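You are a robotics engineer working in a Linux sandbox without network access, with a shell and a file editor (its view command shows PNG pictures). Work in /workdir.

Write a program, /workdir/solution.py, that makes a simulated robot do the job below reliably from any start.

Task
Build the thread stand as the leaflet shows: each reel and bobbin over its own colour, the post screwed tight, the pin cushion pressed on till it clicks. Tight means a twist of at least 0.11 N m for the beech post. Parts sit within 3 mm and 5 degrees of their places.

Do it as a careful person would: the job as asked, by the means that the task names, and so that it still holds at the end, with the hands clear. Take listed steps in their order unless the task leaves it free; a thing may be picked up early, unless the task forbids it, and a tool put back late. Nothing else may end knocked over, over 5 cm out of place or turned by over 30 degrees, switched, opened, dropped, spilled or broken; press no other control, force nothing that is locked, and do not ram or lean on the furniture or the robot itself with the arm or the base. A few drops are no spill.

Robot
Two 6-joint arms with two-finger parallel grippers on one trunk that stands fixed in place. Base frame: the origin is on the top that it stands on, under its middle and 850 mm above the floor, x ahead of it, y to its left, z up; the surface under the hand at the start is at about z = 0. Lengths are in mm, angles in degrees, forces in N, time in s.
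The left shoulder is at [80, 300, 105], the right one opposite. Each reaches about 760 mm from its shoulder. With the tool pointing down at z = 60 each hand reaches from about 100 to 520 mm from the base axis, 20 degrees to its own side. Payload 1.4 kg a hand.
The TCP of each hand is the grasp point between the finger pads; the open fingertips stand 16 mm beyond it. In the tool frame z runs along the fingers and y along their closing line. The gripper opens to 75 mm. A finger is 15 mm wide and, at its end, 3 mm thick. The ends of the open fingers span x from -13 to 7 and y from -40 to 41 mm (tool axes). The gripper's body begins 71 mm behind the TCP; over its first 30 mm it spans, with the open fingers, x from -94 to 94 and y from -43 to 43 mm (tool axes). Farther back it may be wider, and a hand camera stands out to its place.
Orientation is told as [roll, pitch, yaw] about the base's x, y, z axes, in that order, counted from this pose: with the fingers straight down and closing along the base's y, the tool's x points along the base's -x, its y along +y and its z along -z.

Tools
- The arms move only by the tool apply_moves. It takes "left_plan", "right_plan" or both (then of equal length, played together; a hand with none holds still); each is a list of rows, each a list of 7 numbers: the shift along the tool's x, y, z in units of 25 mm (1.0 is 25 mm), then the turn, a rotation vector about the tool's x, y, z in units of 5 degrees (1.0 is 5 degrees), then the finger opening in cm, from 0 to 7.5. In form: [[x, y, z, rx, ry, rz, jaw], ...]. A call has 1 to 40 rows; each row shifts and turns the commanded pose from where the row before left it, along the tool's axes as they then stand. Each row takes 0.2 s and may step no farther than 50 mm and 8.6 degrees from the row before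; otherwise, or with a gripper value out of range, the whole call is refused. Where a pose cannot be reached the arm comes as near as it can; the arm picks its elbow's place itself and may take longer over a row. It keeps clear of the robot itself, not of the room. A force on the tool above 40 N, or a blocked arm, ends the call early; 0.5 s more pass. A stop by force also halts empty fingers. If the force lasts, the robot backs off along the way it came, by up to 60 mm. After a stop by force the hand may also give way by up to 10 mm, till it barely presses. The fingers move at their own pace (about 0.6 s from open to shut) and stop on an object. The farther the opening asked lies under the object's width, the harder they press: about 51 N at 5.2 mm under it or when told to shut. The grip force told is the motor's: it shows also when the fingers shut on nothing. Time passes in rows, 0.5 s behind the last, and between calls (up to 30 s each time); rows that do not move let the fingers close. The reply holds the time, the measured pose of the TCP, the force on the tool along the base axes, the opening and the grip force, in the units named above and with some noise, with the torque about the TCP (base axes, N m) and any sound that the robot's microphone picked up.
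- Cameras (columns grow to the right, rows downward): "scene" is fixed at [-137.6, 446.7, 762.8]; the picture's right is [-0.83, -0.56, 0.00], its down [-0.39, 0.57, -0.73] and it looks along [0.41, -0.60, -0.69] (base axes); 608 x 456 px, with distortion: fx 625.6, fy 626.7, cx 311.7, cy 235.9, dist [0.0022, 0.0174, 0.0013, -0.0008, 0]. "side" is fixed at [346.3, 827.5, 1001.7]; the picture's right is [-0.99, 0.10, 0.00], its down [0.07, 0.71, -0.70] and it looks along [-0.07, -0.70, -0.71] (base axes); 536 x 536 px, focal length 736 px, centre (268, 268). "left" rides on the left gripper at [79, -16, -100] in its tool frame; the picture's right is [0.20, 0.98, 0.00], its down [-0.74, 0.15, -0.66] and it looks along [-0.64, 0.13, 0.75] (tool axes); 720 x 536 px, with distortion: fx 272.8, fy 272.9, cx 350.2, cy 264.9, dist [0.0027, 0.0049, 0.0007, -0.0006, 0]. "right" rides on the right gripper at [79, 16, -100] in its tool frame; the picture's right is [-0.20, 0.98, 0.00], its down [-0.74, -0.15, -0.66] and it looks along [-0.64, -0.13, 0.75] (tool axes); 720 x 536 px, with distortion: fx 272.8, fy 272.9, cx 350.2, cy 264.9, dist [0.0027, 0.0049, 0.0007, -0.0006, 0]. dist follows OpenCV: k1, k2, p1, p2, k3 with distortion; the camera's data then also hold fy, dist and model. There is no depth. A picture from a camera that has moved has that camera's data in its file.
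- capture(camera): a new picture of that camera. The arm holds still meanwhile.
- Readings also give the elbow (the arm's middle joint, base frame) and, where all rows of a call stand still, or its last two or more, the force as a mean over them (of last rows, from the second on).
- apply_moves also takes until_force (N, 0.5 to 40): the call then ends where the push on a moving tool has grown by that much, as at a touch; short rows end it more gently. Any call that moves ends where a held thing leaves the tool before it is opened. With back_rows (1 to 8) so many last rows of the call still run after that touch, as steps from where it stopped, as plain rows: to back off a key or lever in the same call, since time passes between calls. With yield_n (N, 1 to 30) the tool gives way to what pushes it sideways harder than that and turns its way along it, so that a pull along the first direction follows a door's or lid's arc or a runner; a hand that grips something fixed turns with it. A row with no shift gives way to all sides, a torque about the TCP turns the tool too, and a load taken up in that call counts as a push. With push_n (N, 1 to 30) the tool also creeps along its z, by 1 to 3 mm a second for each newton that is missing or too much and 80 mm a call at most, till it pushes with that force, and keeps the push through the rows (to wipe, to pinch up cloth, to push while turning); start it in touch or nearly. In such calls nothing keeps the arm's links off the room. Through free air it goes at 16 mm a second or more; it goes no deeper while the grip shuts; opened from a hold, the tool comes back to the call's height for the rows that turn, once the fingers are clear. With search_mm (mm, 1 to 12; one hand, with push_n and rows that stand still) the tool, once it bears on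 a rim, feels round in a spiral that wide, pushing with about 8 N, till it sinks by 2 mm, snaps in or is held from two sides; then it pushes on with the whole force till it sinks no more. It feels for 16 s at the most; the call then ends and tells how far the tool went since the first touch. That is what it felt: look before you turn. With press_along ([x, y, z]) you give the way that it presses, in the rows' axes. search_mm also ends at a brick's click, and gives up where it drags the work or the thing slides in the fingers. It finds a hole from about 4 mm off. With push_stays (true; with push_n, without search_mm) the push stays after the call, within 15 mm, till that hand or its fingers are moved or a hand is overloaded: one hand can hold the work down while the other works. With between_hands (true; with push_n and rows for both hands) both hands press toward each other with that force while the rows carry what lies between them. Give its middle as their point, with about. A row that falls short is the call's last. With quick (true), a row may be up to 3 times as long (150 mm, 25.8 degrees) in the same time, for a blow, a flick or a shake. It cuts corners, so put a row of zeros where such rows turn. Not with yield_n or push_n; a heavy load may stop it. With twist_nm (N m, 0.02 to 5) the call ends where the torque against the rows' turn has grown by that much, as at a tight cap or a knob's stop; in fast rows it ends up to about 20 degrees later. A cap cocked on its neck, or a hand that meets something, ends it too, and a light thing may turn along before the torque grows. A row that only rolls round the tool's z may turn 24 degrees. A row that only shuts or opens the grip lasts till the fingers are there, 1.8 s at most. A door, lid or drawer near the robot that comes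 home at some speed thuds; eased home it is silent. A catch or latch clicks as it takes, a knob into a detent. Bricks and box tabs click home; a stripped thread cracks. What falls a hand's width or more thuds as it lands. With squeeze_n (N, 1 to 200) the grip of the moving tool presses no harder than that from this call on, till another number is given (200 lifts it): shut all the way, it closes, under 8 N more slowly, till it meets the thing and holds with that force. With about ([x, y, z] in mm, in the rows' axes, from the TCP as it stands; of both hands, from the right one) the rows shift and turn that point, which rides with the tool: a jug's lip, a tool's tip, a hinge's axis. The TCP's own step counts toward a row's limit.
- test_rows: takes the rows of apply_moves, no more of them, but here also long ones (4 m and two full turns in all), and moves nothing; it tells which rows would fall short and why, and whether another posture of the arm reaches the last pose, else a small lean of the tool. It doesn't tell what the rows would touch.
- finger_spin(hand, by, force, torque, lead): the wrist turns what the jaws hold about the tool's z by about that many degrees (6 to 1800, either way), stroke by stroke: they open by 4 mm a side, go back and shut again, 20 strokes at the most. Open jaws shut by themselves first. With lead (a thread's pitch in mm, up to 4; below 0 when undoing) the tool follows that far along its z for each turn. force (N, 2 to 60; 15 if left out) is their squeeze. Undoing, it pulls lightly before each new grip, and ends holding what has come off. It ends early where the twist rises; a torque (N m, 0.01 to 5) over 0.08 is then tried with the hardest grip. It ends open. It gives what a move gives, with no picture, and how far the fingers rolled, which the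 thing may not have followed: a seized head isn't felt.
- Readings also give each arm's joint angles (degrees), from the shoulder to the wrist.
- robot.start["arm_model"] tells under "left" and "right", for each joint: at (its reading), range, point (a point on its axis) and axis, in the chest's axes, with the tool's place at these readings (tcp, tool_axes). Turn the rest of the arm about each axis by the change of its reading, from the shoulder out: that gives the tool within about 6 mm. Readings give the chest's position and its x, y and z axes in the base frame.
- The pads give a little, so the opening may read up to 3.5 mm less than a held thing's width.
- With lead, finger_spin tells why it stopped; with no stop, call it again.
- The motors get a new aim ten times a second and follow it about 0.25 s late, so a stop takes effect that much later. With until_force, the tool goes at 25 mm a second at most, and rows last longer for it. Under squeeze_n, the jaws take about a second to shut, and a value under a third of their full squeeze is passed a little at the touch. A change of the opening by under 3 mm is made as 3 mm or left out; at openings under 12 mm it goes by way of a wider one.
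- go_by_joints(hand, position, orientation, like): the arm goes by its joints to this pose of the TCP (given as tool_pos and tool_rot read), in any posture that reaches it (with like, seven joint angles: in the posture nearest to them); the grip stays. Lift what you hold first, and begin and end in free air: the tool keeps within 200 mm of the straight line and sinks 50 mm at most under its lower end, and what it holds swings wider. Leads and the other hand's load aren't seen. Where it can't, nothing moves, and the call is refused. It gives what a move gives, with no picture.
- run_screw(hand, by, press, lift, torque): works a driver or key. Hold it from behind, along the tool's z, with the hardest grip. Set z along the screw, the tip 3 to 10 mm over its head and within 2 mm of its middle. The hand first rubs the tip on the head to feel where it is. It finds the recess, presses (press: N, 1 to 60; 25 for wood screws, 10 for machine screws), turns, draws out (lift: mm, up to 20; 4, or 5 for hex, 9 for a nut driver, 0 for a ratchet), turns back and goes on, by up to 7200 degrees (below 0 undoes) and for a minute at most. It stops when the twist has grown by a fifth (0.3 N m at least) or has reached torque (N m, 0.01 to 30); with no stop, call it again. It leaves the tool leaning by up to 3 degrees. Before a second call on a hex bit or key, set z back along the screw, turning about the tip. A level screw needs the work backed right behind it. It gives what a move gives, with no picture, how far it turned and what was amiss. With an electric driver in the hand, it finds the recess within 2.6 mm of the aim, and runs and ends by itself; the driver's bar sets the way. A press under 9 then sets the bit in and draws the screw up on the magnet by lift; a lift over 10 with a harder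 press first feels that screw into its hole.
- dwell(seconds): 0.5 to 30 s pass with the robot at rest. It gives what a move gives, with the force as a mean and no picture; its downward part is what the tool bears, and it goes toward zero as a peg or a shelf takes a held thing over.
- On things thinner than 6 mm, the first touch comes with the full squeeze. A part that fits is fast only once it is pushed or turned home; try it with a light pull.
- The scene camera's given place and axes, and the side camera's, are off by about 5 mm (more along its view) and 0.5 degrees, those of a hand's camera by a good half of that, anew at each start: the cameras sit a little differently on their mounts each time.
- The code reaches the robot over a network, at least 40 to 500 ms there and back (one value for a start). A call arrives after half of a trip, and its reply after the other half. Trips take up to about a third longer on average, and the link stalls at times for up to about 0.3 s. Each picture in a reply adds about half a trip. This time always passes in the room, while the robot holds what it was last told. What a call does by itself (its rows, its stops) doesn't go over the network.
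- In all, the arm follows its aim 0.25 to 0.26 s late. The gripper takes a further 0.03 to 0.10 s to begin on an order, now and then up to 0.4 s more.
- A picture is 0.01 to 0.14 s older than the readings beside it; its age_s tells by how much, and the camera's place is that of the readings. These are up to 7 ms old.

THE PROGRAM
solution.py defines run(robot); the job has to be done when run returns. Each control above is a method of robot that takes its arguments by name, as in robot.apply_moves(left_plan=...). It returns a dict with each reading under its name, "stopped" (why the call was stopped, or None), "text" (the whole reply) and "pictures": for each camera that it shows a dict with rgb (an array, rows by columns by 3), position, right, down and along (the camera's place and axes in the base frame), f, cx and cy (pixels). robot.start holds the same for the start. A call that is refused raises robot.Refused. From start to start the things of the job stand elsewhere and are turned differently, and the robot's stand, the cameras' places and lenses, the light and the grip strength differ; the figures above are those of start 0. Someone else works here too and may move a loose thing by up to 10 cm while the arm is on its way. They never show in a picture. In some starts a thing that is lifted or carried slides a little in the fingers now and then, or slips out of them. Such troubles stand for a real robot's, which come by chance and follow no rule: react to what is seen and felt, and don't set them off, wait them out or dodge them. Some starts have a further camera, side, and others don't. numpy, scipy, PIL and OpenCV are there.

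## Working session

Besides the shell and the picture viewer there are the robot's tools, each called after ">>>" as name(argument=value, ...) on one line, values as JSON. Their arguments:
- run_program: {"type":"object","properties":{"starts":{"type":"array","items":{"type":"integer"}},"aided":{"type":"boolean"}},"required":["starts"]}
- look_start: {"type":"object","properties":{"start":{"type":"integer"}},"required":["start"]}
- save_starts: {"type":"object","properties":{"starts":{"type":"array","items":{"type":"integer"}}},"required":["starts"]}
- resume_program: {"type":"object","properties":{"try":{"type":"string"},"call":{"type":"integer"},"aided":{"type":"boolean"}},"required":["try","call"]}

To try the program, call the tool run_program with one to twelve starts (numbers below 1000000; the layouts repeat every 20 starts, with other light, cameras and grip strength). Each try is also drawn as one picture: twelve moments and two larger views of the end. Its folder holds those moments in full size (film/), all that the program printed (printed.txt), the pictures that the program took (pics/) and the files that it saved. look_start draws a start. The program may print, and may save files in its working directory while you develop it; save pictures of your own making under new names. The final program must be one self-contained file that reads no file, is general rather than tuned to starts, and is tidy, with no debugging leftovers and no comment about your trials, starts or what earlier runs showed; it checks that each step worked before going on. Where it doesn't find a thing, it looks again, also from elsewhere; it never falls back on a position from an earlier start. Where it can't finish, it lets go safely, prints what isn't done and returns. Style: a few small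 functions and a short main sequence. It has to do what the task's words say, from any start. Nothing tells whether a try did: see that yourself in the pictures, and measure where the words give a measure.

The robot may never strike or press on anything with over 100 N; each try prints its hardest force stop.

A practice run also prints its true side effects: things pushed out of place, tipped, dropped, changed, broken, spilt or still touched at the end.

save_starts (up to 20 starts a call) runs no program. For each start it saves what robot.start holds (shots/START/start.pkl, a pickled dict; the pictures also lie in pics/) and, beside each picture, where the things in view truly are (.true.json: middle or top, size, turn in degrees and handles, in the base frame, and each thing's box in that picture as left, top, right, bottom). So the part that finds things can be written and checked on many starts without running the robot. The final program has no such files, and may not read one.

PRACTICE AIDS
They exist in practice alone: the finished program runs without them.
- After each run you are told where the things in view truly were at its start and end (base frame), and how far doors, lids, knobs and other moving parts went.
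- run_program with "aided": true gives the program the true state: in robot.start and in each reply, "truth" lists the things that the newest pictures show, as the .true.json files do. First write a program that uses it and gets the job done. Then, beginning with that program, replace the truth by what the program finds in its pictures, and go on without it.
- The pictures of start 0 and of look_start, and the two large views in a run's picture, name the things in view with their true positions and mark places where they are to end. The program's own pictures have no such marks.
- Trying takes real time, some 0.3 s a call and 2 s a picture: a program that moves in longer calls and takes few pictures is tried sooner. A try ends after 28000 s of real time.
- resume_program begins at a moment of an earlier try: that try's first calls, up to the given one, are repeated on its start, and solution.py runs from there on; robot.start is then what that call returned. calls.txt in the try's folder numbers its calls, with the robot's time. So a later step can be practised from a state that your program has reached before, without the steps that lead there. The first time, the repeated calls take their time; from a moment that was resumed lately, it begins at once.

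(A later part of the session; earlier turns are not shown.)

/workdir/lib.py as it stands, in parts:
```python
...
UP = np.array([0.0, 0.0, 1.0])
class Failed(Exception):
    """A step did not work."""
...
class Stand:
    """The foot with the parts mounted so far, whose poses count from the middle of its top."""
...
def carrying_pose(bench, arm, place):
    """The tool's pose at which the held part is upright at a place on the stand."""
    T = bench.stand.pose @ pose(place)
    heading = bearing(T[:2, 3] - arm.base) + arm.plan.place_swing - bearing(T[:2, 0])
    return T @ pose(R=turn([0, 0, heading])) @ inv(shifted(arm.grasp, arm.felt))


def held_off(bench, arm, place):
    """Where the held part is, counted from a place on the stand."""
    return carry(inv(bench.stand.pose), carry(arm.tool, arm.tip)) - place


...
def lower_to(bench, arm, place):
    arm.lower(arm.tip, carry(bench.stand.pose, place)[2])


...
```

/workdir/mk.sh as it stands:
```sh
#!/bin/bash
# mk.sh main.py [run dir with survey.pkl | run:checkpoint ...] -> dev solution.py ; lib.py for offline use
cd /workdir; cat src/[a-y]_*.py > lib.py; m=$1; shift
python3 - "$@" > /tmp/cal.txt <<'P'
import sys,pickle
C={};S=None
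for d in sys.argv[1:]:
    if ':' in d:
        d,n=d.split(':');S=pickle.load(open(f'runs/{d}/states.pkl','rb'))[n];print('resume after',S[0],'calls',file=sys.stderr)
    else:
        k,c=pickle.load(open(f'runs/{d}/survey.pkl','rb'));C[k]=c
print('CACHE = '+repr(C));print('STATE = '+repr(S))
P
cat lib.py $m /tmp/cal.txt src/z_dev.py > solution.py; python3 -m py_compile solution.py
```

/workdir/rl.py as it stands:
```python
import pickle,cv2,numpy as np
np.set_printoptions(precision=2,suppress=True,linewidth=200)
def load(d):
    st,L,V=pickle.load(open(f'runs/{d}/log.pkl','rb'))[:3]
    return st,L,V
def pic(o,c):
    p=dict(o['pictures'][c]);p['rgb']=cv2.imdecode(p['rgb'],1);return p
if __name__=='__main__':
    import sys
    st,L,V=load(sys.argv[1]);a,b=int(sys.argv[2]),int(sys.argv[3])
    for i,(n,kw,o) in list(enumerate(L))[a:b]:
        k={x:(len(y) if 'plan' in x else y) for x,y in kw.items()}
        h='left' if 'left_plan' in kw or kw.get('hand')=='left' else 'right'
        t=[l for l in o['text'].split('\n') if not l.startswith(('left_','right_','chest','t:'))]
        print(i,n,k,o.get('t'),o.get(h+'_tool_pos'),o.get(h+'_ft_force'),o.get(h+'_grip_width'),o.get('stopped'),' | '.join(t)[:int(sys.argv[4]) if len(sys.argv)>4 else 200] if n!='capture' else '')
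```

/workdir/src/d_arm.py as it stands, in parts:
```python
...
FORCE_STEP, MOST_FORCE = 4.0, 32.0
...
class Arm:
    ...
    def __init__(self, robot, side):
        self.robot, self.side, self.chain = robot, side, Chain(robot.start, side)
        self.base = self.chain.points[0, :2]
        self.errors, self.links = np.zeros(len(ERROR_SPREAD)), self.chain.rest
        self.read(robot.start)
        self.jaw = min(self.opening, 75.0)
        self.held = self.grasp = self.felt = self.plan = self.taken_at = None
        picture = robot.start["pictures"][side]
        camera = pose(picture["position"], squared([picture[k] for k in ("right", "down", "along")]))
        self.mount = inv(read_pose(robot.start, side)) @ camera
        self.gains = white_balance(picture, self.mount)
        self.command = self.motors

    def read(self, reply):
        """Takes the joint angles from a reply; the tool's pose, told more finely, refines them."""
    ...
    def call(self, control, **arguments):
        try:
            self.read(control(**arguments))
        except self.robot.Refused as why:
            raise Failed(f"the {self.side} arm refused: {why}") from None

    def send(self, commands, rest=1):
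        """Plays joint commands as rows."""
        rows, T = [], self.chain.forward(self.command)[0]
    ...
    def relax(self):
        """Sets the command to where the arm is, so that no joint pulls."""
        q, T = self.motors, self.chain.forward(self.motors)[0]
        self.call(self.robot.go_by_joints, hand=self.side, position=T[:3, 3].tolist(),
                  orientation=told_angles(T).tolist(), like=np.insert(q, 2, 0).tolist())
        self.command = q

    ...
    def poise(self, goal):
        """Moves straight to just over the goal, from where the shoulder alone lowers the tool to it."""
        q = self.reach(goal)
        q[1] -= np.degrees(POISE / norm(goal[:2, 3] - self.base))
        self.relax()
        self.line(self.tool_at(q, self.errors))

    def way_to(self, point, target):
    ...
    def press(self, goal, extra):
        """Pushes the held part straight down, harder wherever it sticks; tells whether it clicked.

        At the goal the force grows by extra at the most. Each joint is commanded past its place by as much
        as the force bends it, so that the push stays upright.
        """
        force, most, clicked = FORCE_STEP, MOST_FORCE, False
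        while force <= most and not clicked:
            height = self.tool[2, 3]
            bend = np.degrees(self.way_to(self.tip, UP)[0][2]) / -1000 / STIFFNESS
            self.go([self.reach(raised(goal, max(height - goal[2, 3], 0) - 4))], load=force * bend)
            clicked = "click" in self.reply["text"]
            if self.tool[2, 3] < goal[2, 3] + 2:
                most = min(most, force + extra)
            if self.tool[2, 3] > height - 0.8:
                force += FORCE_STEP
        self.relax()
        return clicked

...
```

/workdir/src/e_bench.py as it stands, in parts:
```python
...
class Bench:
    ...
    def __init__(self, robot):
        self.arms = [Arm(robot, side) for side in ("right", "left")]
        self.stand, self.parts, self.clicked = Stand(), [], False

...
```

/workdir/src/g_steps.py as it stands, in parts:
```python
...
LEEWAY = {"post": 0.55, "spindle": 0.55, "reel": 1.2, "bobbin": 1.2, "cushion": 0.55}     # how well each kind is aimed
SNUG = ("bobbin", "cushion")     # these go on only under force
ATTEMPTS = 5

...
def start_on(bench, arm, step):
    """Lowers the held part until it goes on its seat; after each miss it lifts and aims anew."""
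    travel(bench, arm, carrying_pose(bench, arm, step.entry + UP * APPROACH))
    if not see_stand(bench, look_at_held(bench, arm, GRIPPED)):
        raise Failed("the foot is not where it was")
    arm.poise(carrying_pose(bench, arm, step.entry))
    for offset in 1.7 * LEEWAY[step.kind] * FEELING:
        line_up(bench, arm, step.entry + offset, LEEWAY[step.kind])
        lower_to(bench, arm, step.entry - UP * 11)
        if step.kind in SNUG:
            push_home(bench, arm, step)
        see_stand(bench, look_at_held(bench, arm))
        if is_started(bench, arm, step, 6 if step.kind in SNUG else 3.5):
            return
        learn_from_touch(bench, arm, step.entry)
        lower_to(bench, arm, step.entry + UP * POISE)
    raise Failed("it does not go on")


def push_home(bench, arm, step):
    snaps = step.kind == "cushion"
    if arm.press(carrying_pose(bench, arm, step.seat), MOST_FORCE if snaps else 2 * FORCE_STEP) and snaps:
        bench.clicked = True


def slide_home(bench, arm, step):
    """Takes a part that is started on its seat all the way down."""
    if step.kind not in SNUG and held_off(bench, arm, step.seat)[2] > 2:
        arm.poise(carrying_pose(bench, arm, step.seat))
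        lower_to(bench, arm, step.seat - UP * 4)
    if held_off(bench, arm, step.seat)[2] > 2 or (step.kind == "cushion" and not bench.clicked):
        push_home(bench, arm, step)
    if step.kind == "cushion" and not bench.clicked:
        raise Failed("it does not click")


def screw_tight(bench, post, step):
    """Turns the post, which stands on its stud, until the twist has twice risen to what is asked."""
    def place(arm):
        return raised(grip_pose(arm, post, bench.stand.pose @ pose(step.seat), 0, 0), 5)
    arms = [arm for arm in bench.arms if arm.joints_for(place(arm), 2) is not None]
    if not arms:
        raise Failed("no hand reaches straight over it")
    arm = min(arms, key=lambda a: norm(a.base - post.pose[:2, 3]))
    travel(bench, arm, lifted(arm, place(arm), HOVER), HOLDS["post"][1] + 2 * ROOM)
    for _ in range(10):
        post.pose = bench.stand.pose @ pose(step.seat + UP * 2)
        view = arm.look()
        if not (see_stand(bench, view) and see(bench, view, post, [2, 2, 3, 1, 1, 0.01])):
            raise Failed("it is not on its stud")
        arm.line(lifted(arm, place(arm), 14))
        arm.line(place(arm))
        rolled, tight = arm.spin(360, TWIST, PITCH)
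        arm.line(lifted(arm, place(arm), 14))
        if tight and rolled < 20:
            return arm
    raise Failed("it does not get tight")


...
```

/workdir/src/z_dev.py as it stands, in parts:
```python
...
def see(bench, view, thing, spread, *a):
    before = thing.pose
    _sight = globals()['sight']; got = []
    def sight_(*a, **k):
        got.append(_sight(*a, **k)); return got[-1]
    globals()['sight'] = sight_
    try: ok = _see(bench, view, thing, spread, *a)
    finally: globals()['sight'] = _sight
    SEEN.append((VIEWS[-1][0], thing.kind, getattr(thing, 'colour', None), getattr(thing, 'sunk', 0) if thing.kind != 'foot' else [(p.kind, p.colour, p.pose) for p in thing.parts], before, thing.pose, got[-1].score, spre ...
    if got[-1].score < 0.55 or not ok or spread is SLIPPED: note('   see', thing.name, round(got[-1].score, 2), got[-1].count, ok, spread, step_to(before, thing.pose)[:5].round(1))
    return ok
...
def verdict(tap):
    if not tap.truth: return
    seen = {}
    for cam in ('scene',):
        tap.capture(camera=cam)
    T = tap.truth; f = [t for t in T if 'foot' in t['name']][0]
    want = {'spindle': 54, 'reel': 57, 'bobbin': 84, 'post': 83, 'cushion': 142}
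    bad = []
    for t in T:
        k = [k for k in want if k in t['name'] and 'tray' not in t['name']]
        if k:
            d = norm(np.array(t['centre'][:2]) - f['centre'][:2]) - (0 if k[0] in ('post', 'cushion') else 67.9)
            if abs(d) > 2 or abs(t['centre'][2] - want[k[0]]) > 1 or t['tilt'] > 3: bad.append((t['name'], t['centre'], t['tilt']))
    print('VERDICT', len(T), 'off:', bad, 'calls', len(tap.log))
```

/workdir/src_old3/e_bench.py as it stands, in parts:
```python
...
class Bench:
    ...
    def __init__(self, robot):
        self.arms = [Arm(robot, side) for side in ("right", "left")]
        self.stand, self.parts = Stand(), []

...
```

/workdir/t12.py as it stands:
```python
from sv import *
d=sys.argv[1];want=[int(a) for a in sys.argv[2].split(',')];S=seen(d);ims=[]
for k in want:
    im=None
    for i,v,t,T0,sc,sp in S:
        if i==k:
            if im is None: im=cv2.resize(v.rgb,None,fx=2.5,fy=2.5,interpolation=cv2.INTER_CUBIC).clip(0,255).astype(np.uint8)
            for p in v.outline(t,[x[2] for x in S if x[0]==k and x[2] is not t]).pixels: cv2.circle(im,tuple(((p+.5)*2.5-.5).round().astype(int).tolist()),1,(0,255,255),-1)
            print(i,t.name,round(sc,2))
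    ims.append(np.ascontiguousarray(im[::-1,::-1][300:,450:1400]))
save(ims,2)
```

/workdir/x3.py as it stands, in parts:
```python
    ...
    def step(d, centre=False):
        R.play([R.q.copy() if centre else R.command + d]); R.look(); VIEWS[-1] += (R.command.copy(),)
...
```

```bash
cd /workdir && for s in 21 30 0; do echo == $s; cut -c1-420 runs/028_start$s/dev.txt | head -24; done; echo == 4;  cut -c1-300 runs/028_start4/dev.txt; python3 - <<'E'
from rl import *
import collections,re
for s in (21,30,0,4):
    st,L,V=load(f'028_start{s}');C=collections.Counter()
    for i,(n,kw,o) in enumerate(L):
        for l in o['text'].split('\n'):
            if not l.startswith(('left_','right_','chest','t:')): C[re.sub(r'[-\d.]+','#',l)[:150]]+=1
    print(s,C, set(k for n,kw,o in L for k in o))
E
```

```text
== 21
3 errors [[-0.4, -0.5, -0.8, 1.7, -1.9, 4.5], [0.5, -1.1, -1.3, 1.6, 0.6, -2.6]] 14
3 == wood post left (12, 0, 0) [267. 211.   4.]
14    see wood post 0.83 104 0.0 [6, 2, 8, 2, 6, 0.01] [ 0.  0.  0. -0. -0.]
14    see wood post 0.84 106 0.0 [6, 2, 8, 2, 6, 0.01] [ 0.  0.  0. -0. -0.]
14    see wood post 0.83 104 0.0 [6, 2, 8, 2, 6, 0.01] [ 0.  0.  0. -0. -0.]
17    see wood post 0.89 107 0.0 [6, 2, 8, 2, 6, 0.01] [ 0.  0.  0. -0. -0.]
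17    see wood post 0.89 107 0.0 [6, 2, 8, 2, 6, 0.01] [ 0.  0.  0. -0. -0.]
17    see wood post 0.89 107 0.0 [6, 2, 8, 2, 6, 0.01] [ 0.  0.  0. -0. -0.]
29    see wood post 0.92 107 0.0 [6, 2, 8, 2, 6, 0.01] [-0. -0.  0. -0. -0.]
29    see wood post 0.92 107 0.0 [6, 2, 8, 2, 6, 0.01] [-0. -0.  0. -0. -0.]
29    see wood post 0.92 107 0.0 [6, 2, 8, 2, 6, 0.01] [-0. -0.  0. -0. -0.]
44    see wood post 0.92 107 0.0 [6, 2, 8, 2, 6, 0.01] [-0.  0.  0.  0.  0.]
44    see wood post 0.92 107 0.0 [6, 2, 8, 2, 6, 0.01] [-0.  0.  0.  0.  0.]
44    see wood post 0.92 107 0.0 [6, 2, 8, 2, 6, 0.01] [-0.  0.  0.  0.  0.]
44  lined [ 0.6 -0.4  5.7] lean 1.1 err (array([-0.1, -0.5,  0.3]), 1)
45  lowered [-1.   1.8 -8.6] [-1.5, 2.9, 1.0]
46    see wood post 0.83 104 0.0 [6, 2, 8, 2, 6, 0.01] [-0. -0. -0.  0. -0.]
46    see wood post 0.83 106 0.0 [6, 2, 8, 2, 6, 0.01] [-0. -0. -0.  0. -0.]
46    see wood post 0.83 104 0.0 [6, 2, 8, 2, 6, 0.01] [-0. -0. -0.  0. -0.]
56  spin (360.0, False)
62  spin (360.0, False)
68  spin (360.0, False)
74  spin (360.0, False)
80  spin (102.0, True)
== 30
3 errors [[-0.5, -0.7, -0.3, -0.9, 0.6, 4.1], [1.2, -0.5, -1.6, -1.9, 1.3, -1.5]] 14
3 == wood post right (22, 0, 0) [277. 161.   4.]
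17    see wood post 0.8 92 0.0 [6, 2, 8, 2, 6, 0.01] [ 0.  0.  0.  0. -0.]
17    see wood post 0.8 92 0.0 [6, 2, 8, 2, 6, 0.01] [ 0.  0.  0.  0. -0.]
17    see wood post 0.8 92 0.0 [6, 2, 8, 2, 6, 0.01] [ 0.  0.  0.  0. -0.]
20    see wood post 0.82 93 0.0 [6, 2, 8, 2, 6, 0.01] [ 0.  0.  0. -0.  0.]
20    see wood post 0.82 93 0.0 [6, 2, 8, 2, 6, 0.01] [ 0.  0.  0. -0.  0.]
20    see wood post 0.82 93 0.0 [6, 2, 8, 2, 6, 0.01] [ 0.  0.  0. -0.  0.]
31    see wood post 0.83 93 0.0 [6, 2, 8, 2, 6, 0.01] [ 0.  0.  0. -0.  0.]
31    see wood post 0.82 94 0.0 [6, 2, 8, 2, 6, 0.01] [ 0.  0.  0. -0.  0.]
31    see wood post 0.83 93 0.0 [6, 2, 8, 2, 6, 0.01] [ 0.  0.  0. -0.  0.]
36    see wood post 0.84 94 0.0 [6, 2, 8, 2, 6, 0.01] [-0.  0.  0. -0.  0.]
36    see wood post 0.83 94 0.0 [6, 2, 8, 2, 6, 0.01] [-0.  0.  0. -0.  0.]
36    see wood post 0.84 94 0.0 [6, 2, 8, 2, 6, 0.01] [-0.  0.  0. -0.  0.]
36  lined [1.1 0.7 6. ] lean 1.4 err (array([ 0.5,  0.6, -0.2]), 1)
37  lowered [-0.9 -1.2 -8.2] [-2.1, -1.6, 2.6]
38    see wood post 0.81 91 0.0 [6, 2, 8, 2, 6, 0.01] [ 0.  0.  0. -0.  0.]
38    see wood post 0.82 91 0.0 [6, 2, 8, 2, 6, 0.01] [ 0.  0.  0. -0.  0.]
38    see wood post 0.81 91 0.0 [6, 2, 8, 2, 6, 0.01] [ 0.  0.  0. -0.  0.]
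47  spin (360.0, False)
53  spin (360.0, False)
59  spin (360.0, False)
65  spin (360.0, False)
71  spin (44.0, True)
== 0
53 errors [[-1.4, -0.6, -0.1, 4.9, -1.5, -0.1], [0.6, -0.1, -1.2, 3.6, 1.1, 0.3]] 2
53 == wood post left (12, 0, 0) [253. 210.   4.]
64    see wood post 0.87 120 0.0 [6, 2, 8, 2, 6, 0.01] [-0.  0.  0. -0.  0.]
64    see wood post 0.87 120 0.0 [6, 2, 8, 2, 6, 0.01] [-0.  0.  0. -0.  0.]
64    see wood post 0.87 120 0.0 [6, 2, 8, 2, 6, 0.01] [-0.  0.  0. -0.  0.]
66    see wood post 0.9 122 0.0 [6, 2, 8, 2, 6, 0.01] [ 0.  0.  0. -0.  0.]
66    see wood post 0.9 122 0.0 [6, 2, 8, 2, 6, 0.01] [ 0.  0.  0. -0.  0.]
66    see wood post 0.9 122 0.0 [6, 2, 8, 2, 6, 0.01] [ 0.  0.  0. -0.  0.]
76    see wood post 0.9 120 0.0 [6, 2, 8, 2, 6, 0.01] [-0.  0.  0. -0. -0.]
76    see wood post 0.91 120 0.0 [6, 2, 8, 2, 6, 0.01] [-0.  0.  0. -0. -0.]
76    see wood post 0.9 120 0.0 [6, 2, 8, 2, 6, 0.01] [-0.  0.  0. -0. -0.]
81    see wood post 0.91 120 0.0 [6, 2, 8, 2, 6, 0.01] [ 0.  0.  0. -0. -0.]
81    see wood post 0.91 120 0.0 [6, 2, 8, 2, 6, 0.01] [ 0.  0.  0. -0. -0.]
81    see wood post 0.91 120 0.0 [6, 2, 8, 2, 6, 0.01] [ 0.  0.  0. -0. -0.]
81  lined [ 0.5 -1.6  9.8] lean 1.9 err (array([-1.2,  0.1, -0.6]), 1)
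82  lowered [-1.6  2.  -8.1] [-2.5, 3.7, 0.5]
83    see wood post 0.81 120 0.0 [6, 2, 8, 2, 6, 0.01] [ 0.  0. -0. -0.  0.]
83    see wood post 0.84 120 0.0 [6, 2, 8, 2, 6, 0.01] [ 0.  0. -0. -0.  0.]
83    see wood post 0.81 120 0.0 [6, 2, 8, 2, 6, 0.01] [ 0.  0. -0. -0.  0.]
93  spin (360.0, False)
99  spin (360.0, False)
105  spin (360.0, False)
111  spin (360.0, False)
117  spin (15.0, True)
== 4
45 errors [[-0.8, -0.6, -0.8, 3.5, 0.5, 1.5], [1.0, -0.1, -1.8, 1.3, -0.0, -1.4]] 2
45 == wood post right (12, 0, 0) [254. 111.   4.]
50    see wood post 0.5 139 0.4992231097140788 [2, 2, 1, 0.5, 0.5, 0.01] [ 1.   1.4  0.6 -0.2 -0.1]
58    see wood post 0.82 109 0.0 [6, 2, 8, 2, 6, 0.01] [ 0.  0.  0. -0.  0.]
58    see wood post 0.81 109 0.0 [6, 2, 8, 2, 6, 0.01] [ 0.  0.  0. -0.  0.]
58    see wood post 0.82 109 0.0 [6, 2, 8, 2, 6, 0.01] [ 0.  0.  0. -0.  0.]
61    see wood post 0.79 114 0.0 [6, 2, 8, 2, 6, 0.01] [ 0.  0. -0.  0. -0.]
61    see wood post 0.79 115 0.0 [6, 2, 8, 2, 6, 0.01] [ 0.  0. -0.  0. -0.]
61    see wood post 0.79 114 0.0 [6, 2, 8, 2, 6, 0.01] [ 0.  0. -0.  0. -0.]
66    see wood post 0.83 115 0.0 [6, 2, 8, 2, 6, 0.01] [0. 0. 0. 0. 0.]
66    see wood post 0.83 115 0.0 [6, 2, 8, 2, 6, 0.01] [0. 0. 0. 0. 0.]
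66    see wood post 0.83 115 0.0 [6, 2, 8, 2, 6, 0.01] [0. 0. 0. 0. 0.]
66  lined [0.8 0.3 6.2] lean 1.6 err (array([-0.1, -0.5, -0.3]), 2)
67  lowered [-1.2 -0.3 -9.1] [-2.0, -1.0, 0.5]
68    see wood post 0.86 111 0.0 [6, 2, 8, 2, 6, 0.01] [-0.  0. -0.  0.  0.]
68    see wood post 0.85 111 0.0 [6, 2, 8, 2, 6, 0.01] [-0.  0. -0.  0.  0.]
68    see wood post 0.86 111 0.0 [6, 2, 8, 2, 6, 0.01] [-0.  0. -0.  0.  0.]
77  spin (360.0, False)
83  spin (360.0, False)
89  spin (360.0, False)
95  spin (360.0, False)
101  spin (43.0, True)
107  spin (5.0, True)
109  confirmed [-0.1  0.   0.  -0.2  0.2] 0.76
109 == purple cushion right (12, 0, 0) [255.  25.   4.]
112    see purple cushion 0.0 107 0.0 [5, 5, 2, 0.7, 0.7, 0.01] [0. 0. 0. 0. 0.]
112 FAILED the purple cushion is not where it was []
136  looked round [ 298. -150.   28.] [('purple cushion', [293.0, 75.0, 4.0])]
136 == purple cushion right (12, 0, 0) [293.  75.   4.]
139    see purple cushion 0.02 106 0.0 [5, 5, 2, 0.7, 0.7, 0.01] [0. 0. 0. 0. 0.]
139 FAILED the purple cushion is not where it was []
163  looked round [ 297. -150.   28.] [('purple cushion', [287.0, 83.0, 4.0])]
163 == purple cushion right (12, 0, 0) [287.  83.   4.]
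166    see purple cushion 0.01 105 0.0 [5, 5, 2, 0.7, 0.7, 0.01] [0. 0. 0. 0. 0.]
166 FAILED the purple cushion is not where it was []
190  looked round [ 298. -149.   28.] [('purple cushion', [282.0, 90.0, 4.0])]
190 == purple cushion right (12, 0, 0) [282.  90.   4.]
193    see purple cushion 0.03 108 0.0 [5, 5, 2, 0.7, 0.7, 0.01] [0. 0. 0. 0. 0.]
193 FAILED the purple cushion is not where it was []
217  looked round [ 297. -150.   28.] [('purple cushion', [274.0, 98.0, 4.0])]
217 == purple cushion right (12, 0, 0) [274.  98.   4.]
224    see purple cushion 0.05 115 0.0 [2, 2, 1, 0.5, 0.5, 0.01] [0. 0. 0. 0. 0.]
224 FAILED the purple cushion is not where it was []
21 Counter({"right joints allow a turn about the tool's z of: [#, #]": 193, 'taken': 74, "left joints allow a turn about the tool's z of: [#, #]": 61, 'fingers rolled: #': 6, 'strokes: #': 6, 'stopped: the twist at the wrist rose to the torque asked for': 2, 'heard: snap': 1}) {'left_gripper_force', 'strokes', 'right_grip_width', 'left_mean force', 'left_joint angles', 'right_elbow', 'truth', 'right_joint angles', 'right_tool_rot', 'chest position', 'right_ft_torque', "right joints allow a turn about the tool's z of", 'left_ft_torque', 'taken', 'right_mean force', 'heard', 'left_tool_pos', 'left_grip_width', 'left_ft_force', 'text', 'fingers rolled', 'left_elbow', "left joints allow a turn about the tool's z of", 'right_gripper_force', 'left_tool_rot', 'right_ft_force', 't', 'stopped', 'pictures', 'chest axes', 'right_tool_pos'}
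30 Counter({"right joints allow a turn about the tool's z of: [#, #]": 211, 'taken': 72, "left joints allow a turn about the tool's z of: [#, #]": 25, 'fingers rolled: #': 6, 'strokes: #': 6, 'stopped: the twist at the wrist rose to the torque asked for': 2, 'heard: snap': 1}) {'left_gripper_force', 'strokes', 'right_grip_width', 'left_mean force', 'left_joint angles', 'right_elbow', 'truth', 'right_joint angles', 'right_tool_rot', 'chest position', 'right_ft_torque', "right joints allow a turn about the tool's z of", 'left_ft_torque', 'taken', 'right_mean force', 'heard', 'left_tool_pos', 'left_grip_width', 'left_ft_force', 'text', 'fingers rolled', 'left_elbow', "left joints allow a turn about the tool's z of", 'right_gripper_force', 'left_tool_rot', 'right_ft_force', 't', 'stopped', 'pictures', 'chest axes', 'right_tool_pos'}
0 Counter({"right joints allow a turn about the tool's z of: [#, #]": 207, 'taken': 96, "left joints allow a turn about the tool's z of: [#, #]": 61, 'fingers rolled: #': 5, 'strokes: #': 5, 'stopped: the twist at the wrist rose to the torque asked for': 1, 'heard: snap': 1}) {'left_gripper_force', 'strokes', 'right_grip_width', 'left_mean force', 'left_joint angles', 'right_elbow', 'truth', 'right_joint angles', 'right_tool_rot', 'chest position', 'right_ft_torque', "right joints allow a turn about the tool's z of", 'left_ft_torque', 'taken', 'right_mean force', 'heard', 'left_tool_pos', 'left_grip_width', 'left_ft_force', 'text', 'fingers rolled', 'left_elbow', "left joints allow a turn about the tool's z of", 'right_gripper_force', 'left_tool_rot', 'right_ft_force', 't', 'stopped', 'pictures', 'chest axes', 'right_tool_pos'}
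4 Counter({"right joints allow a turn about the tool's z of: [#, #]": 86, 'taken': 80, "left joints allow a turn about the tool's z of: [#, #]": 36, 'fingers rolled: #': 6, 'strokes: #': 6, 'stopped: the twist at the wrist rose to the torque asked for': 2}) {'left_gripper_force', 'strokes', 'right_grip_width', 'left_mean force', 'left_joint angles', 'right_elbow', 'truth', 'right_joint angles', 'right_tool_rot', 'chest position', 'right_ft_torque', "right joints allow a turn about the tool's z of", 'left_ft_torque', 'taken', 'right_mean force', 'left_tool_pos', 'left_grip_width', 'left_ft_force', 'text', 'fingers rolled', 'left_elbow', "left joints allow a turn about the tool's z of", 'right_gripper_force', 'left_tool_rot', 'right_ft_force', 't', 'stopped', 'pictures', 'chest axes', 'right_tool_pos'}
```

```bash
cd /workdir && sed -i "s/if got\[-1\].score < 0.55 or not ok or spread is SLIPPED: note/if (ok if spread is SLIPPED else got[-1].score < 0.55): note/" src/z_dev.py; for s in 21 30 0; do echo == $s; grep -v "see .* 0.0 \[6" runs/028_start$s/dev.txt | sed -n '/purple/,$p' | cut -c1-420 | head -12; python3 rl.py 028_start$s 0 999 | grep -B7 -A3 snap | cut -c1-140; done; python3 t12.py 028_start4 112,139
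```

```text
== 21
88 == purple cushion right (12, 24, 0) [261. 129.   4.]
120  lined [-0.9 -0.5  5.3] lean 1.4 err (array([1.2, 0.9, 0.4]), 2)
121  lowered [  0.2   0.8 -10.3] [-1.1, -1.2, -0.6]
136  pressed False [ -0.4   1.6 -12.7] [1.3, -0.5, 4.5] [(153.0, -0.6), (152.2, 7.5), (151.4, 10.1), (151.4, 11.1), (150.9, 14.6), (150.7, 16.4), (149.1, 19.2), (149.1, 19.3), (148.6, 22.9), (145.2, 24.6), (149.1, 19.9), (143.3, 27.8), (148.7, 21.5), (142.9, 30.7), (143.9, 24.2), (150.9, 4.5)]
149  pressed False [  0.6   1.1 -12.5] [0.7, -0.9, 4.8] [(142.9, 30.7), (143.9, 24.2), (150.9, 4.5), (150.2, 10.7), (149.8, 13.1), (149.4, 18.3), (149.0, 21.3), (148.6, 22.8), (145.9, 26.2), (148.6, 21.3), (143.2, 28.8), (148.2, 22.5), (142.7, 30.7), (144.0, 24.2), (150.4, 4.8)]
149 FAILED it does not click []
177  looked round [296. -56.  28.] [('purple cushion', [295.0, -54.0, 126.0])]
177 == purple cushion right (12, 0, 0) [295. -54. 126.]
205  pressed False [ -0.8   1.9 -12.5] [-0.5, 0.1, 3.1] [(148.4, 7.2), (147.6, 13.4), (147.4, 11.1), (147.0, 15.1), (146.6, 20.8), (145.1, 22.4), (146.1, 19.4), (144.5, 22.9), (145.0, 22.0), (143.4, 27.5), (141.9, 23.3), (143.6, 26.2), (140.1, 27.9), (141.7, 26.3), (147.9, 3.1)]
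205 FAILED it does not click []
231  looked round [296. -55.  28.] [('purple cushion', [296.0, -53.0, 127.0])]
231 == purple cushion right (12, 0, 0) [296. -53. 127.]
120 capture {'camera': 'right'} None None None None None 
121 apply_moves {'right_plan': 6} 342.8 [308.5, -49.1, 153.0] [-1.1, -1.2, -0.6] 45.6 None right joints allow a turn about the tool's z of: 
122 apply_moves {'right_plan': 2} 343.9 [308.3, -50.4, 152.2] [1.6, 2.5, 7.5] 45.6 None right joints allow a turn about the tool's z of: [12
123 apply_moves {'right_plan': 2} 345.0 [308.2, -50.3, 151.4] [1.3, 1.1, 10.1] 45.6 None right joints allow a turn about the tool's z of: [1
124 apply_moves {'right_plan': 2} 346.0 [308.3, -50.3, 151.4] [1.1, 0.9, 11.1] 45.6 None right joints allow a turn about the tool's z of: [1
125 apply_moves {'right_plan': 2} 347.1 [308.2, -50.1, 150.9] [1.1, 0.6, 14.6] 45.6 None right joints allow a turn about the tool's z of: [1
126 apply_moves {'right_plan': 2} 348.1 [308.0, -50.4, 150.7] [0.6, 0.4, 16.4] 45.6 None right joints allow a turn about the tool's z of: [1
127 apply_moves {'right_plan': 2} 349.2 [307.9, -50.1, 149.1] [-0.3, -0.8, 19.2] 45.6 None right joints allow a turn about the tool's z of: 
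128 apply_moves {'right_plan': 2} 350.3 [308.3, -50.5, 149.1] [-0.6, -1.5, 19.3] 45.6 None right joints allow a turn about the tool's z of: 
129 apply_moves {'right_plan': 2} 351.3 [308.1, -50.5, 148.6] [-1.0, -0.3, 22.9] 45.6 None right joints allow a turn about the tool's z of: 
130 apply_moves {'right_plan': 2} 352.4 [307.1, -51.0, 145.2] [0.2, -0.7, 24.6] 45.6 None right joints allow a turn about the tool's z of: [
== 30
79 == purple cushion right (12, 48, 0) [274.  75.   4.]
100  lined [-0.5 -0.5  6.6] lean 1.7 err (array([ 1.5,  0.4, -0.4]), 3)
101  lowered [  0.8   0.6 -10.7] [-1.2, -1.6, 1.3]
117  pressed False [  0.8   1.1 -12.5] [0.4, -0.9, 3.0] [(145.1, 7.9), (144.3, 13.4), (144.2, 15.4), (143.1, 18.1), (143.1, 17.3), (142.8, 21.3), (140.7, 21.9), (142.5, 20.0), (141.0, 24.7), (140.0, 22.0), (141.0, 24.0), (137.8, 23.8), (139.2, 25.8), (137.6, 24.6), (137.7, 23.9), (143.6, 3.0)]
132  pressed False [  0.9   0.8 -12.5] [0.3, -0.5, 3.8] [(143.6, 3.0), (143.3, 8.1), (143.0, 13.3), (142.8, 15.7), (142.3, 19.2), (141.1, 23.6), (142.3, 19.6), (140.5, 24.8), (139.3, 22.8), (140.7, 23.8), (137.6, 23.6), (138.9, 25.9), (137.3, 27.1), (137.5, 24.8), (143.1, 3.8)]
132 FAILED it does not click []
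160  looked round [ 305. -120.   28.] [('purple cushion', [305.0, -117.0, 125.0])]
160 == purple cushion right (12, 0, 0) [ 305. -117.  125.]
188  pressed False [  0.6   1.  -12.4] [-0.2, -0.7, 5.1] [(143.9, 8.0), (143.1, 11.5), (143.1, 12.2), (142.8, 14.9), (142.6, 17.0), (140.7, 22.3), (142.5, 18.9), (140.7, 24.1), (139.4, 22.3), (140.8, 25.4), (137.7, 25.4), (139.4, 23.2), (137.6, 27.1), (137.6, 25.4), (143.6, 5.1)]
188 FAILED it does not click []
213  looked round [ 305. -120.   28.] [('purple cushion', [305.0, -119.0, 127.0])]
213 == purple cushion right (12, 0, 0) [ 305. -119.  127.]
98 apply_moves {'right_plan': 2} 300.5 [305.4, -119.9, 162.6] [0.7, 0.6, 1.9] 45.4 None right joints allow a turn about the tool's z of: [13
99 go_by_joints {'hand': 'right', 'position': [305.4001786022682, -119.91160221504528, 162.6029074833486], 'orientation': [-0.76637601385907
100 capture {'camera': 'right'} None None None None None 
101 apply_moves {'right_plan': 6} 303.5 [307.5, -118.0, 145.4] [-1.2, -1.6, 1.3] 45.4 None right joints allow a turn about the tool's z of: 
102 apply_moves {'right_plan': 2} 304.5 [305.8, -117.3, 145.1] [1.3, 0.7, 7.9] 45.4 None right joints allow a turn about the tool's z of: [1
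103 apply_moves {'right_plan': 2} 305.4 [306.0, -117.5, 144.3] [-0.1, 0.1, 13.4] 45.4 None right joints allow a turn about the tool's z of: 
104 apply_moves {'right_plan': 2} 306.4 [306.0, -117.3, 144.2] [1.4, -0.2, 15.4] 45.4 None right joints allow a turn about the tool's z of: 
105 apply_moves {'right_plan': 2} 307.4 [305.8, -117.5, 143.1] [2.0, -1.1, 18.1] 45.4 None right joints allow a turn about the tool's z of: 
106 apply_moves {'right_plan': 2} 308.3 [305.9, -117.4, 143.1] [0.6, 0.3, 17.3] 45.4 None right joints allow a turn about the tool's z of: [
107 apply_moves {'right_plan': 2} 309.3 [305.7, -117.4, 142.8] [2.9, -0.3, 21.3] 45.4 None right joints allow a turn about the tool's z of: 
108 apply_moves {'right_plan': 2} 310.2 [304.5, -118.0, 140.7] [1.6, -0.5, 21.9] 45.4 None right joints allow a turn about the tool's z of: 
== 0
119 == purple cushion right (12, 0, 0) [251. 125.   4.]
157  lined [-1.  -1.3 11.3] lean 2.4 err (array([1. , 0.6, 0.1]), 3)
158  lowered [  0.2   0.8 -11.2] [-1.2, -1.6, -0.9]
173  pressed False [  0.8   0.6 -12.6] [0.2, 0.5, 5.6] [(149.4, -0.9), (149.9, 7.0), (148.1, 9.5), (148.3, 7.0), (147.8, 15.1), (146.1, 18.4), (146.2, 15.3), (144.9, 21.2), (145.8, 18.8), (144.2, 21.4), (145.8, 16.3), (143.2, 24.9), (144.1, 22.6), (139.9, 27.5), (142.5, 23.2), (148.8, 5.6)]
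188  pressed False [  1.3   0.8 -12.4] [0.0, 1.1, 4.1] [(148.8, 5.6), (147.8, 6.9), (147.6, 5.1), (147.2, 11.5), (146.5, 14.1), (145.6, 17.7), (145.8, 17.0), (145.3, 18.4), (144.9, 22.6), (143.2, 25.7), (140.9, 22.5), (143.2, 26.0), (138.7, 25.0), (142.7, 25.0), (148.4, 4.1)]
188 FAILED it does not click []
216  looked round [278. -52.  28.] [('purple cushion', [277.0, -50.0, 126.0])]
216 == purple cushion right (12, 0, 0) [277. -50. 126.]
241  pressed False [  1.1   1.3 -12.6] [0.2, 0.0, 5.7] [(149.9, 0.0), (150.3, 7.1), (148.8, 12.4), (148.7, 11.4), (148.0, 16.8), (147.5, 15.2), (146.7, 18.4), (144.7, 23.8), (146.6, 19.5), (144.6, 25.4), (141.2, 23.4), (146.3, 21.3), (141.2, 28.3), (140.3, 26.9), (149.7, 5.7)]
241 FAILED it does not click []
267  looked round [279. -53.  28.] [('purple cushion', [278.0, -52.0, 126.0])]
267 == purple cushion right (12, 0, 0) [278. -52. 126.]
156 go_by_joints {'hand': 'right', 'position': [287.4977722407359, -32.91346030179206, 173.29411952259073], 'orientation': [-1.6726666732074
157 capture {'camera': 'right'} None None None None None 
158 apply_moves {'right_plan': 8} 340.7 [290.4, -30.8, 149.4] [-1.2, -1.6, -0.9] 45.6 None right joints allow a turn about the tool's z of: 
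159 apply_moves {'right_plan': 2} 341.7 [291.0, -32.7, 149.9] [1.0, 2.5, 7.0] 45.5 None right joints allow a turn about the tool's z of: [12
160 apply_moves {'right_plan': 2} 342.6 [288.9, -31.7, 148.1] [-0.2, -1.4, 9.5] 45.5 None right joints allow a turn about the tool's z of: [
161 apply_moves {'right_plan': 2} 343.6 [289.4, -31.6, 148.3] [-0.5, -1.8, 7.0] 45.5 None right joints allow a turn about the tool's z of: [
162 apply_moves {'right_plan': 2} 344.6 [289.0, -31.3, 147.8] [1.5, 0.9, 15.1] 45.5 None right joints allow a turn about the tool's z of: [1
163 apply_moves {'right_plan': 2} 345.5 [289.3, -31.3, 146.1] [1.6, -0.9, 18.4] 45.5 None right joints allow a turn about the tool's z of: [
164 apply_moves {'right_plan': 2} 346.5 [289.2, -31.2, 146.2] [-0.8, -1.3, 15.3] 45.5 None right joints allow a turn about the tool's z of: 
165 apply_moves {'right_plan': 2} 347.4 [288.1, -31.3, 144.9] [2.0, 0.6, 21.2] 45.5 None right joints allow a turn about the tool's z of: [1
166 apply_moves {'right_plan': 2} 348.4 [288.9, -30.9, 145.8] [-0.1, -2.2, 18.8] 45.5 None right joints allow a turn about the tool's z of: 
112 purple cushion 0.0
139 purple cushion 0.02
```

View /workdir/runs/028_start4/film.png

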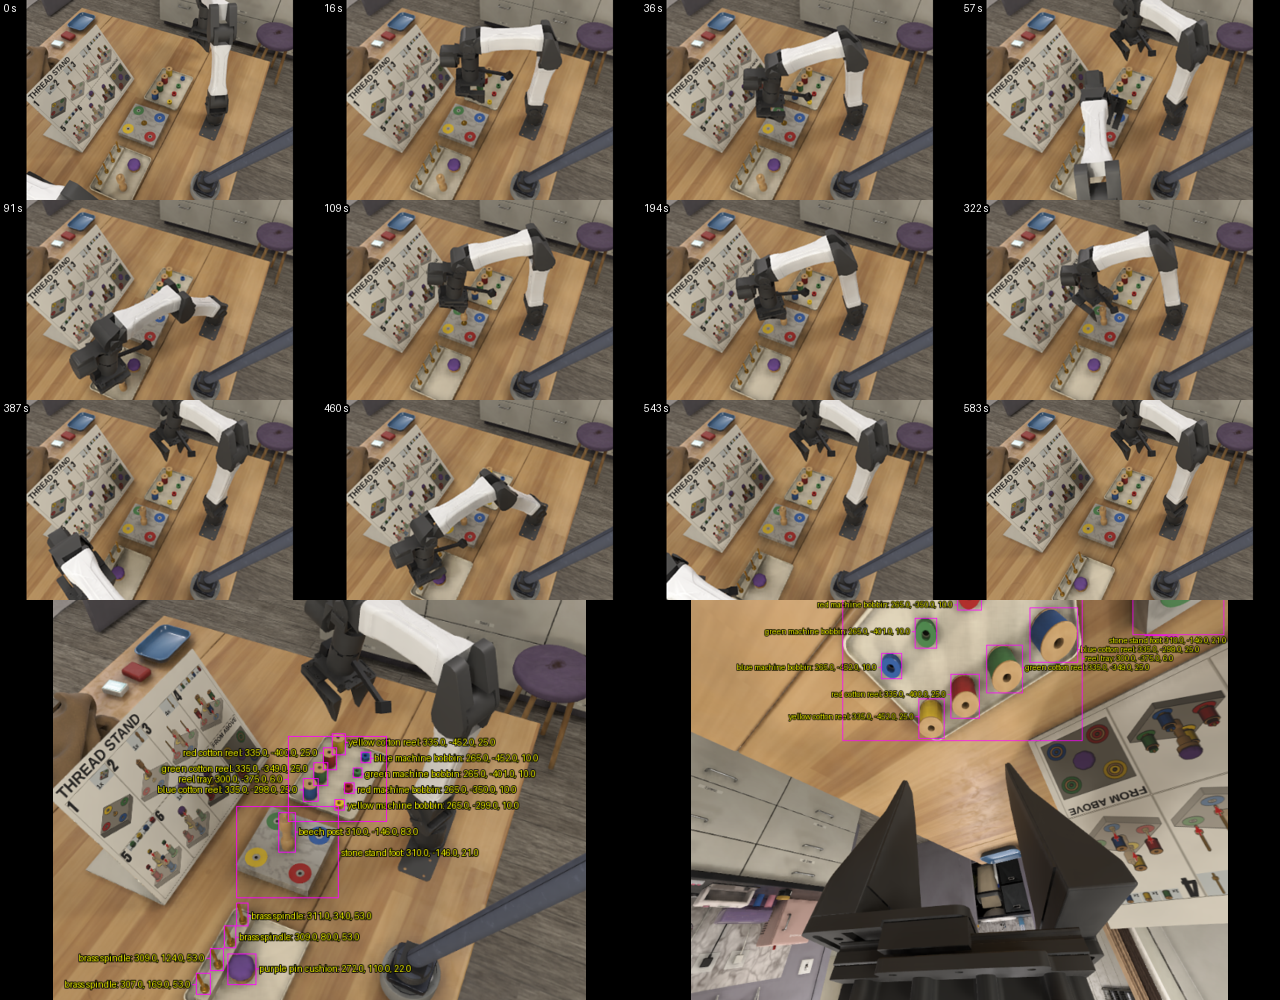

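```bash
cd /workdir && python3 - <<'E'
def sub(f,a,b):
    s=open(f).read();assert a in s,(f,a);open(f,'w').write(s.replace(a,b))
sub('src/d_arm.py','''            raise Failed(f"the {self.side} arm refused: {why}") from None
''','''            raise Failed(f"the {self.side} arm refused: {why}") from None
        if self.held and self.held.kind == "cushion" and any(word in self.reply["text"] for word in ("snap", "click")):
            self.clicked = True
''')
sub('src/d_arm.py','''        self.held = self.grasp = self.felt = self.plan = self.taken_at = None
''','''        self.held = self.grasp = self.felt = self.plan = self.taken_at = None
        self.clicked = False
''')
sub('src/d_arm.py','''harder wherever it sticks; tells whether it clicked.
''','''harder wherever it sticks, until it clicks.
''')
sub('src/d_arm.py','''        force, most, clicked = FORCE_STEP, MOST_FORCE, False
        while force <= most and not clicked:
''','''        force, most = FORCE_STEP, MOST_FORCE
        while force <= most and not self.clicked:
''')
sub('src/d_arm.py','''            clicked = "click" in self.reply["text"]
''','')
sub('src/d_arm.py','''        self.relax()
        return clicked
''','''        self.relax()
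''')
sub('src/e_bench.py','''self.stand, self.parts, self.clicked = Stand(), [], False''','''self.stand, self.parts = Stand(), []''')
sub('src/g_steps.py','''SNUG = ("bobbin", "cushion")     # these go on only under force
''','')
sub('src/g_steps.py','''        if step.kind in SNUG:
            push_home(bench, arm, step)
''','''        if snug:
            arm.press(carrying_pose(bench, arm, step.seat), 2 * FORCE_STEP)
''')
sub('src/g_steps.py','6 if step.kind in SNUG else 3.5','6 if snug else 3.5')
sub('src/g_steps.py','''    arm.poise(carrying_pose(bench, arm, step.entry))
''','''    arm.poise(carrying_pose(bench, arm, step.entry))
    snug = step.kind == "bobbin"
''')
s=open('src/g_steps.py').read()
a=s.index('def push_home');b=s.index('def screw_tight')
s=s[:a]+'''def slide_home(bench, arm, step):
    """Takes a part that is started on its seat all the way down."""
    if step.kind != "bobbin" and held_off(bench, arm, step.seat)[2] > 4:
        arm.poise(carrying_pose(bench, arm, step.seat))
        lower_to(bench, arm, step.seat - UP * 4)
    if step.kind == "cushion" and not any(a.clicked for a in bench.arms):
        arm.press(carrying_pose(bench, arm, step.seat), MOST_FORCE)
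        if not arm.clicked:
            raise Failed("it does not click")
    elif held_off(bench, arm, step.seat)[2] > 2:
        arm.press(carrying_pose(bench, arm, step.seat), 2 * FORCE_STEP)


'''+s[b:]
open('src/g_steps.py','w').write(s)
sub('src/g_steps.py','''    for _ in range(10):
        post.pose''','''    rises = 0
    for _ in range(12):
        post.pose''')
sub('src/g_steps.py','''        if tight and rolled < 20:
''','''        rises = rises + 1 if tight else 0
        if rises >= 2 and rolled < 20:
''')
sub('src/z_dev.py',"print('VERDICT', len(T), 'off:', bad, 'calls', len(tap.log))","print('VERDICT', len(T), 'off:', bad, 'calls', len(tap.log), 'heard', [(i, o['heard']) for i, (n, k, o) in enumerate(tap.log) if 'heard' in o])")
E
./mk.sh x0.py
```

```text
(no output)
```

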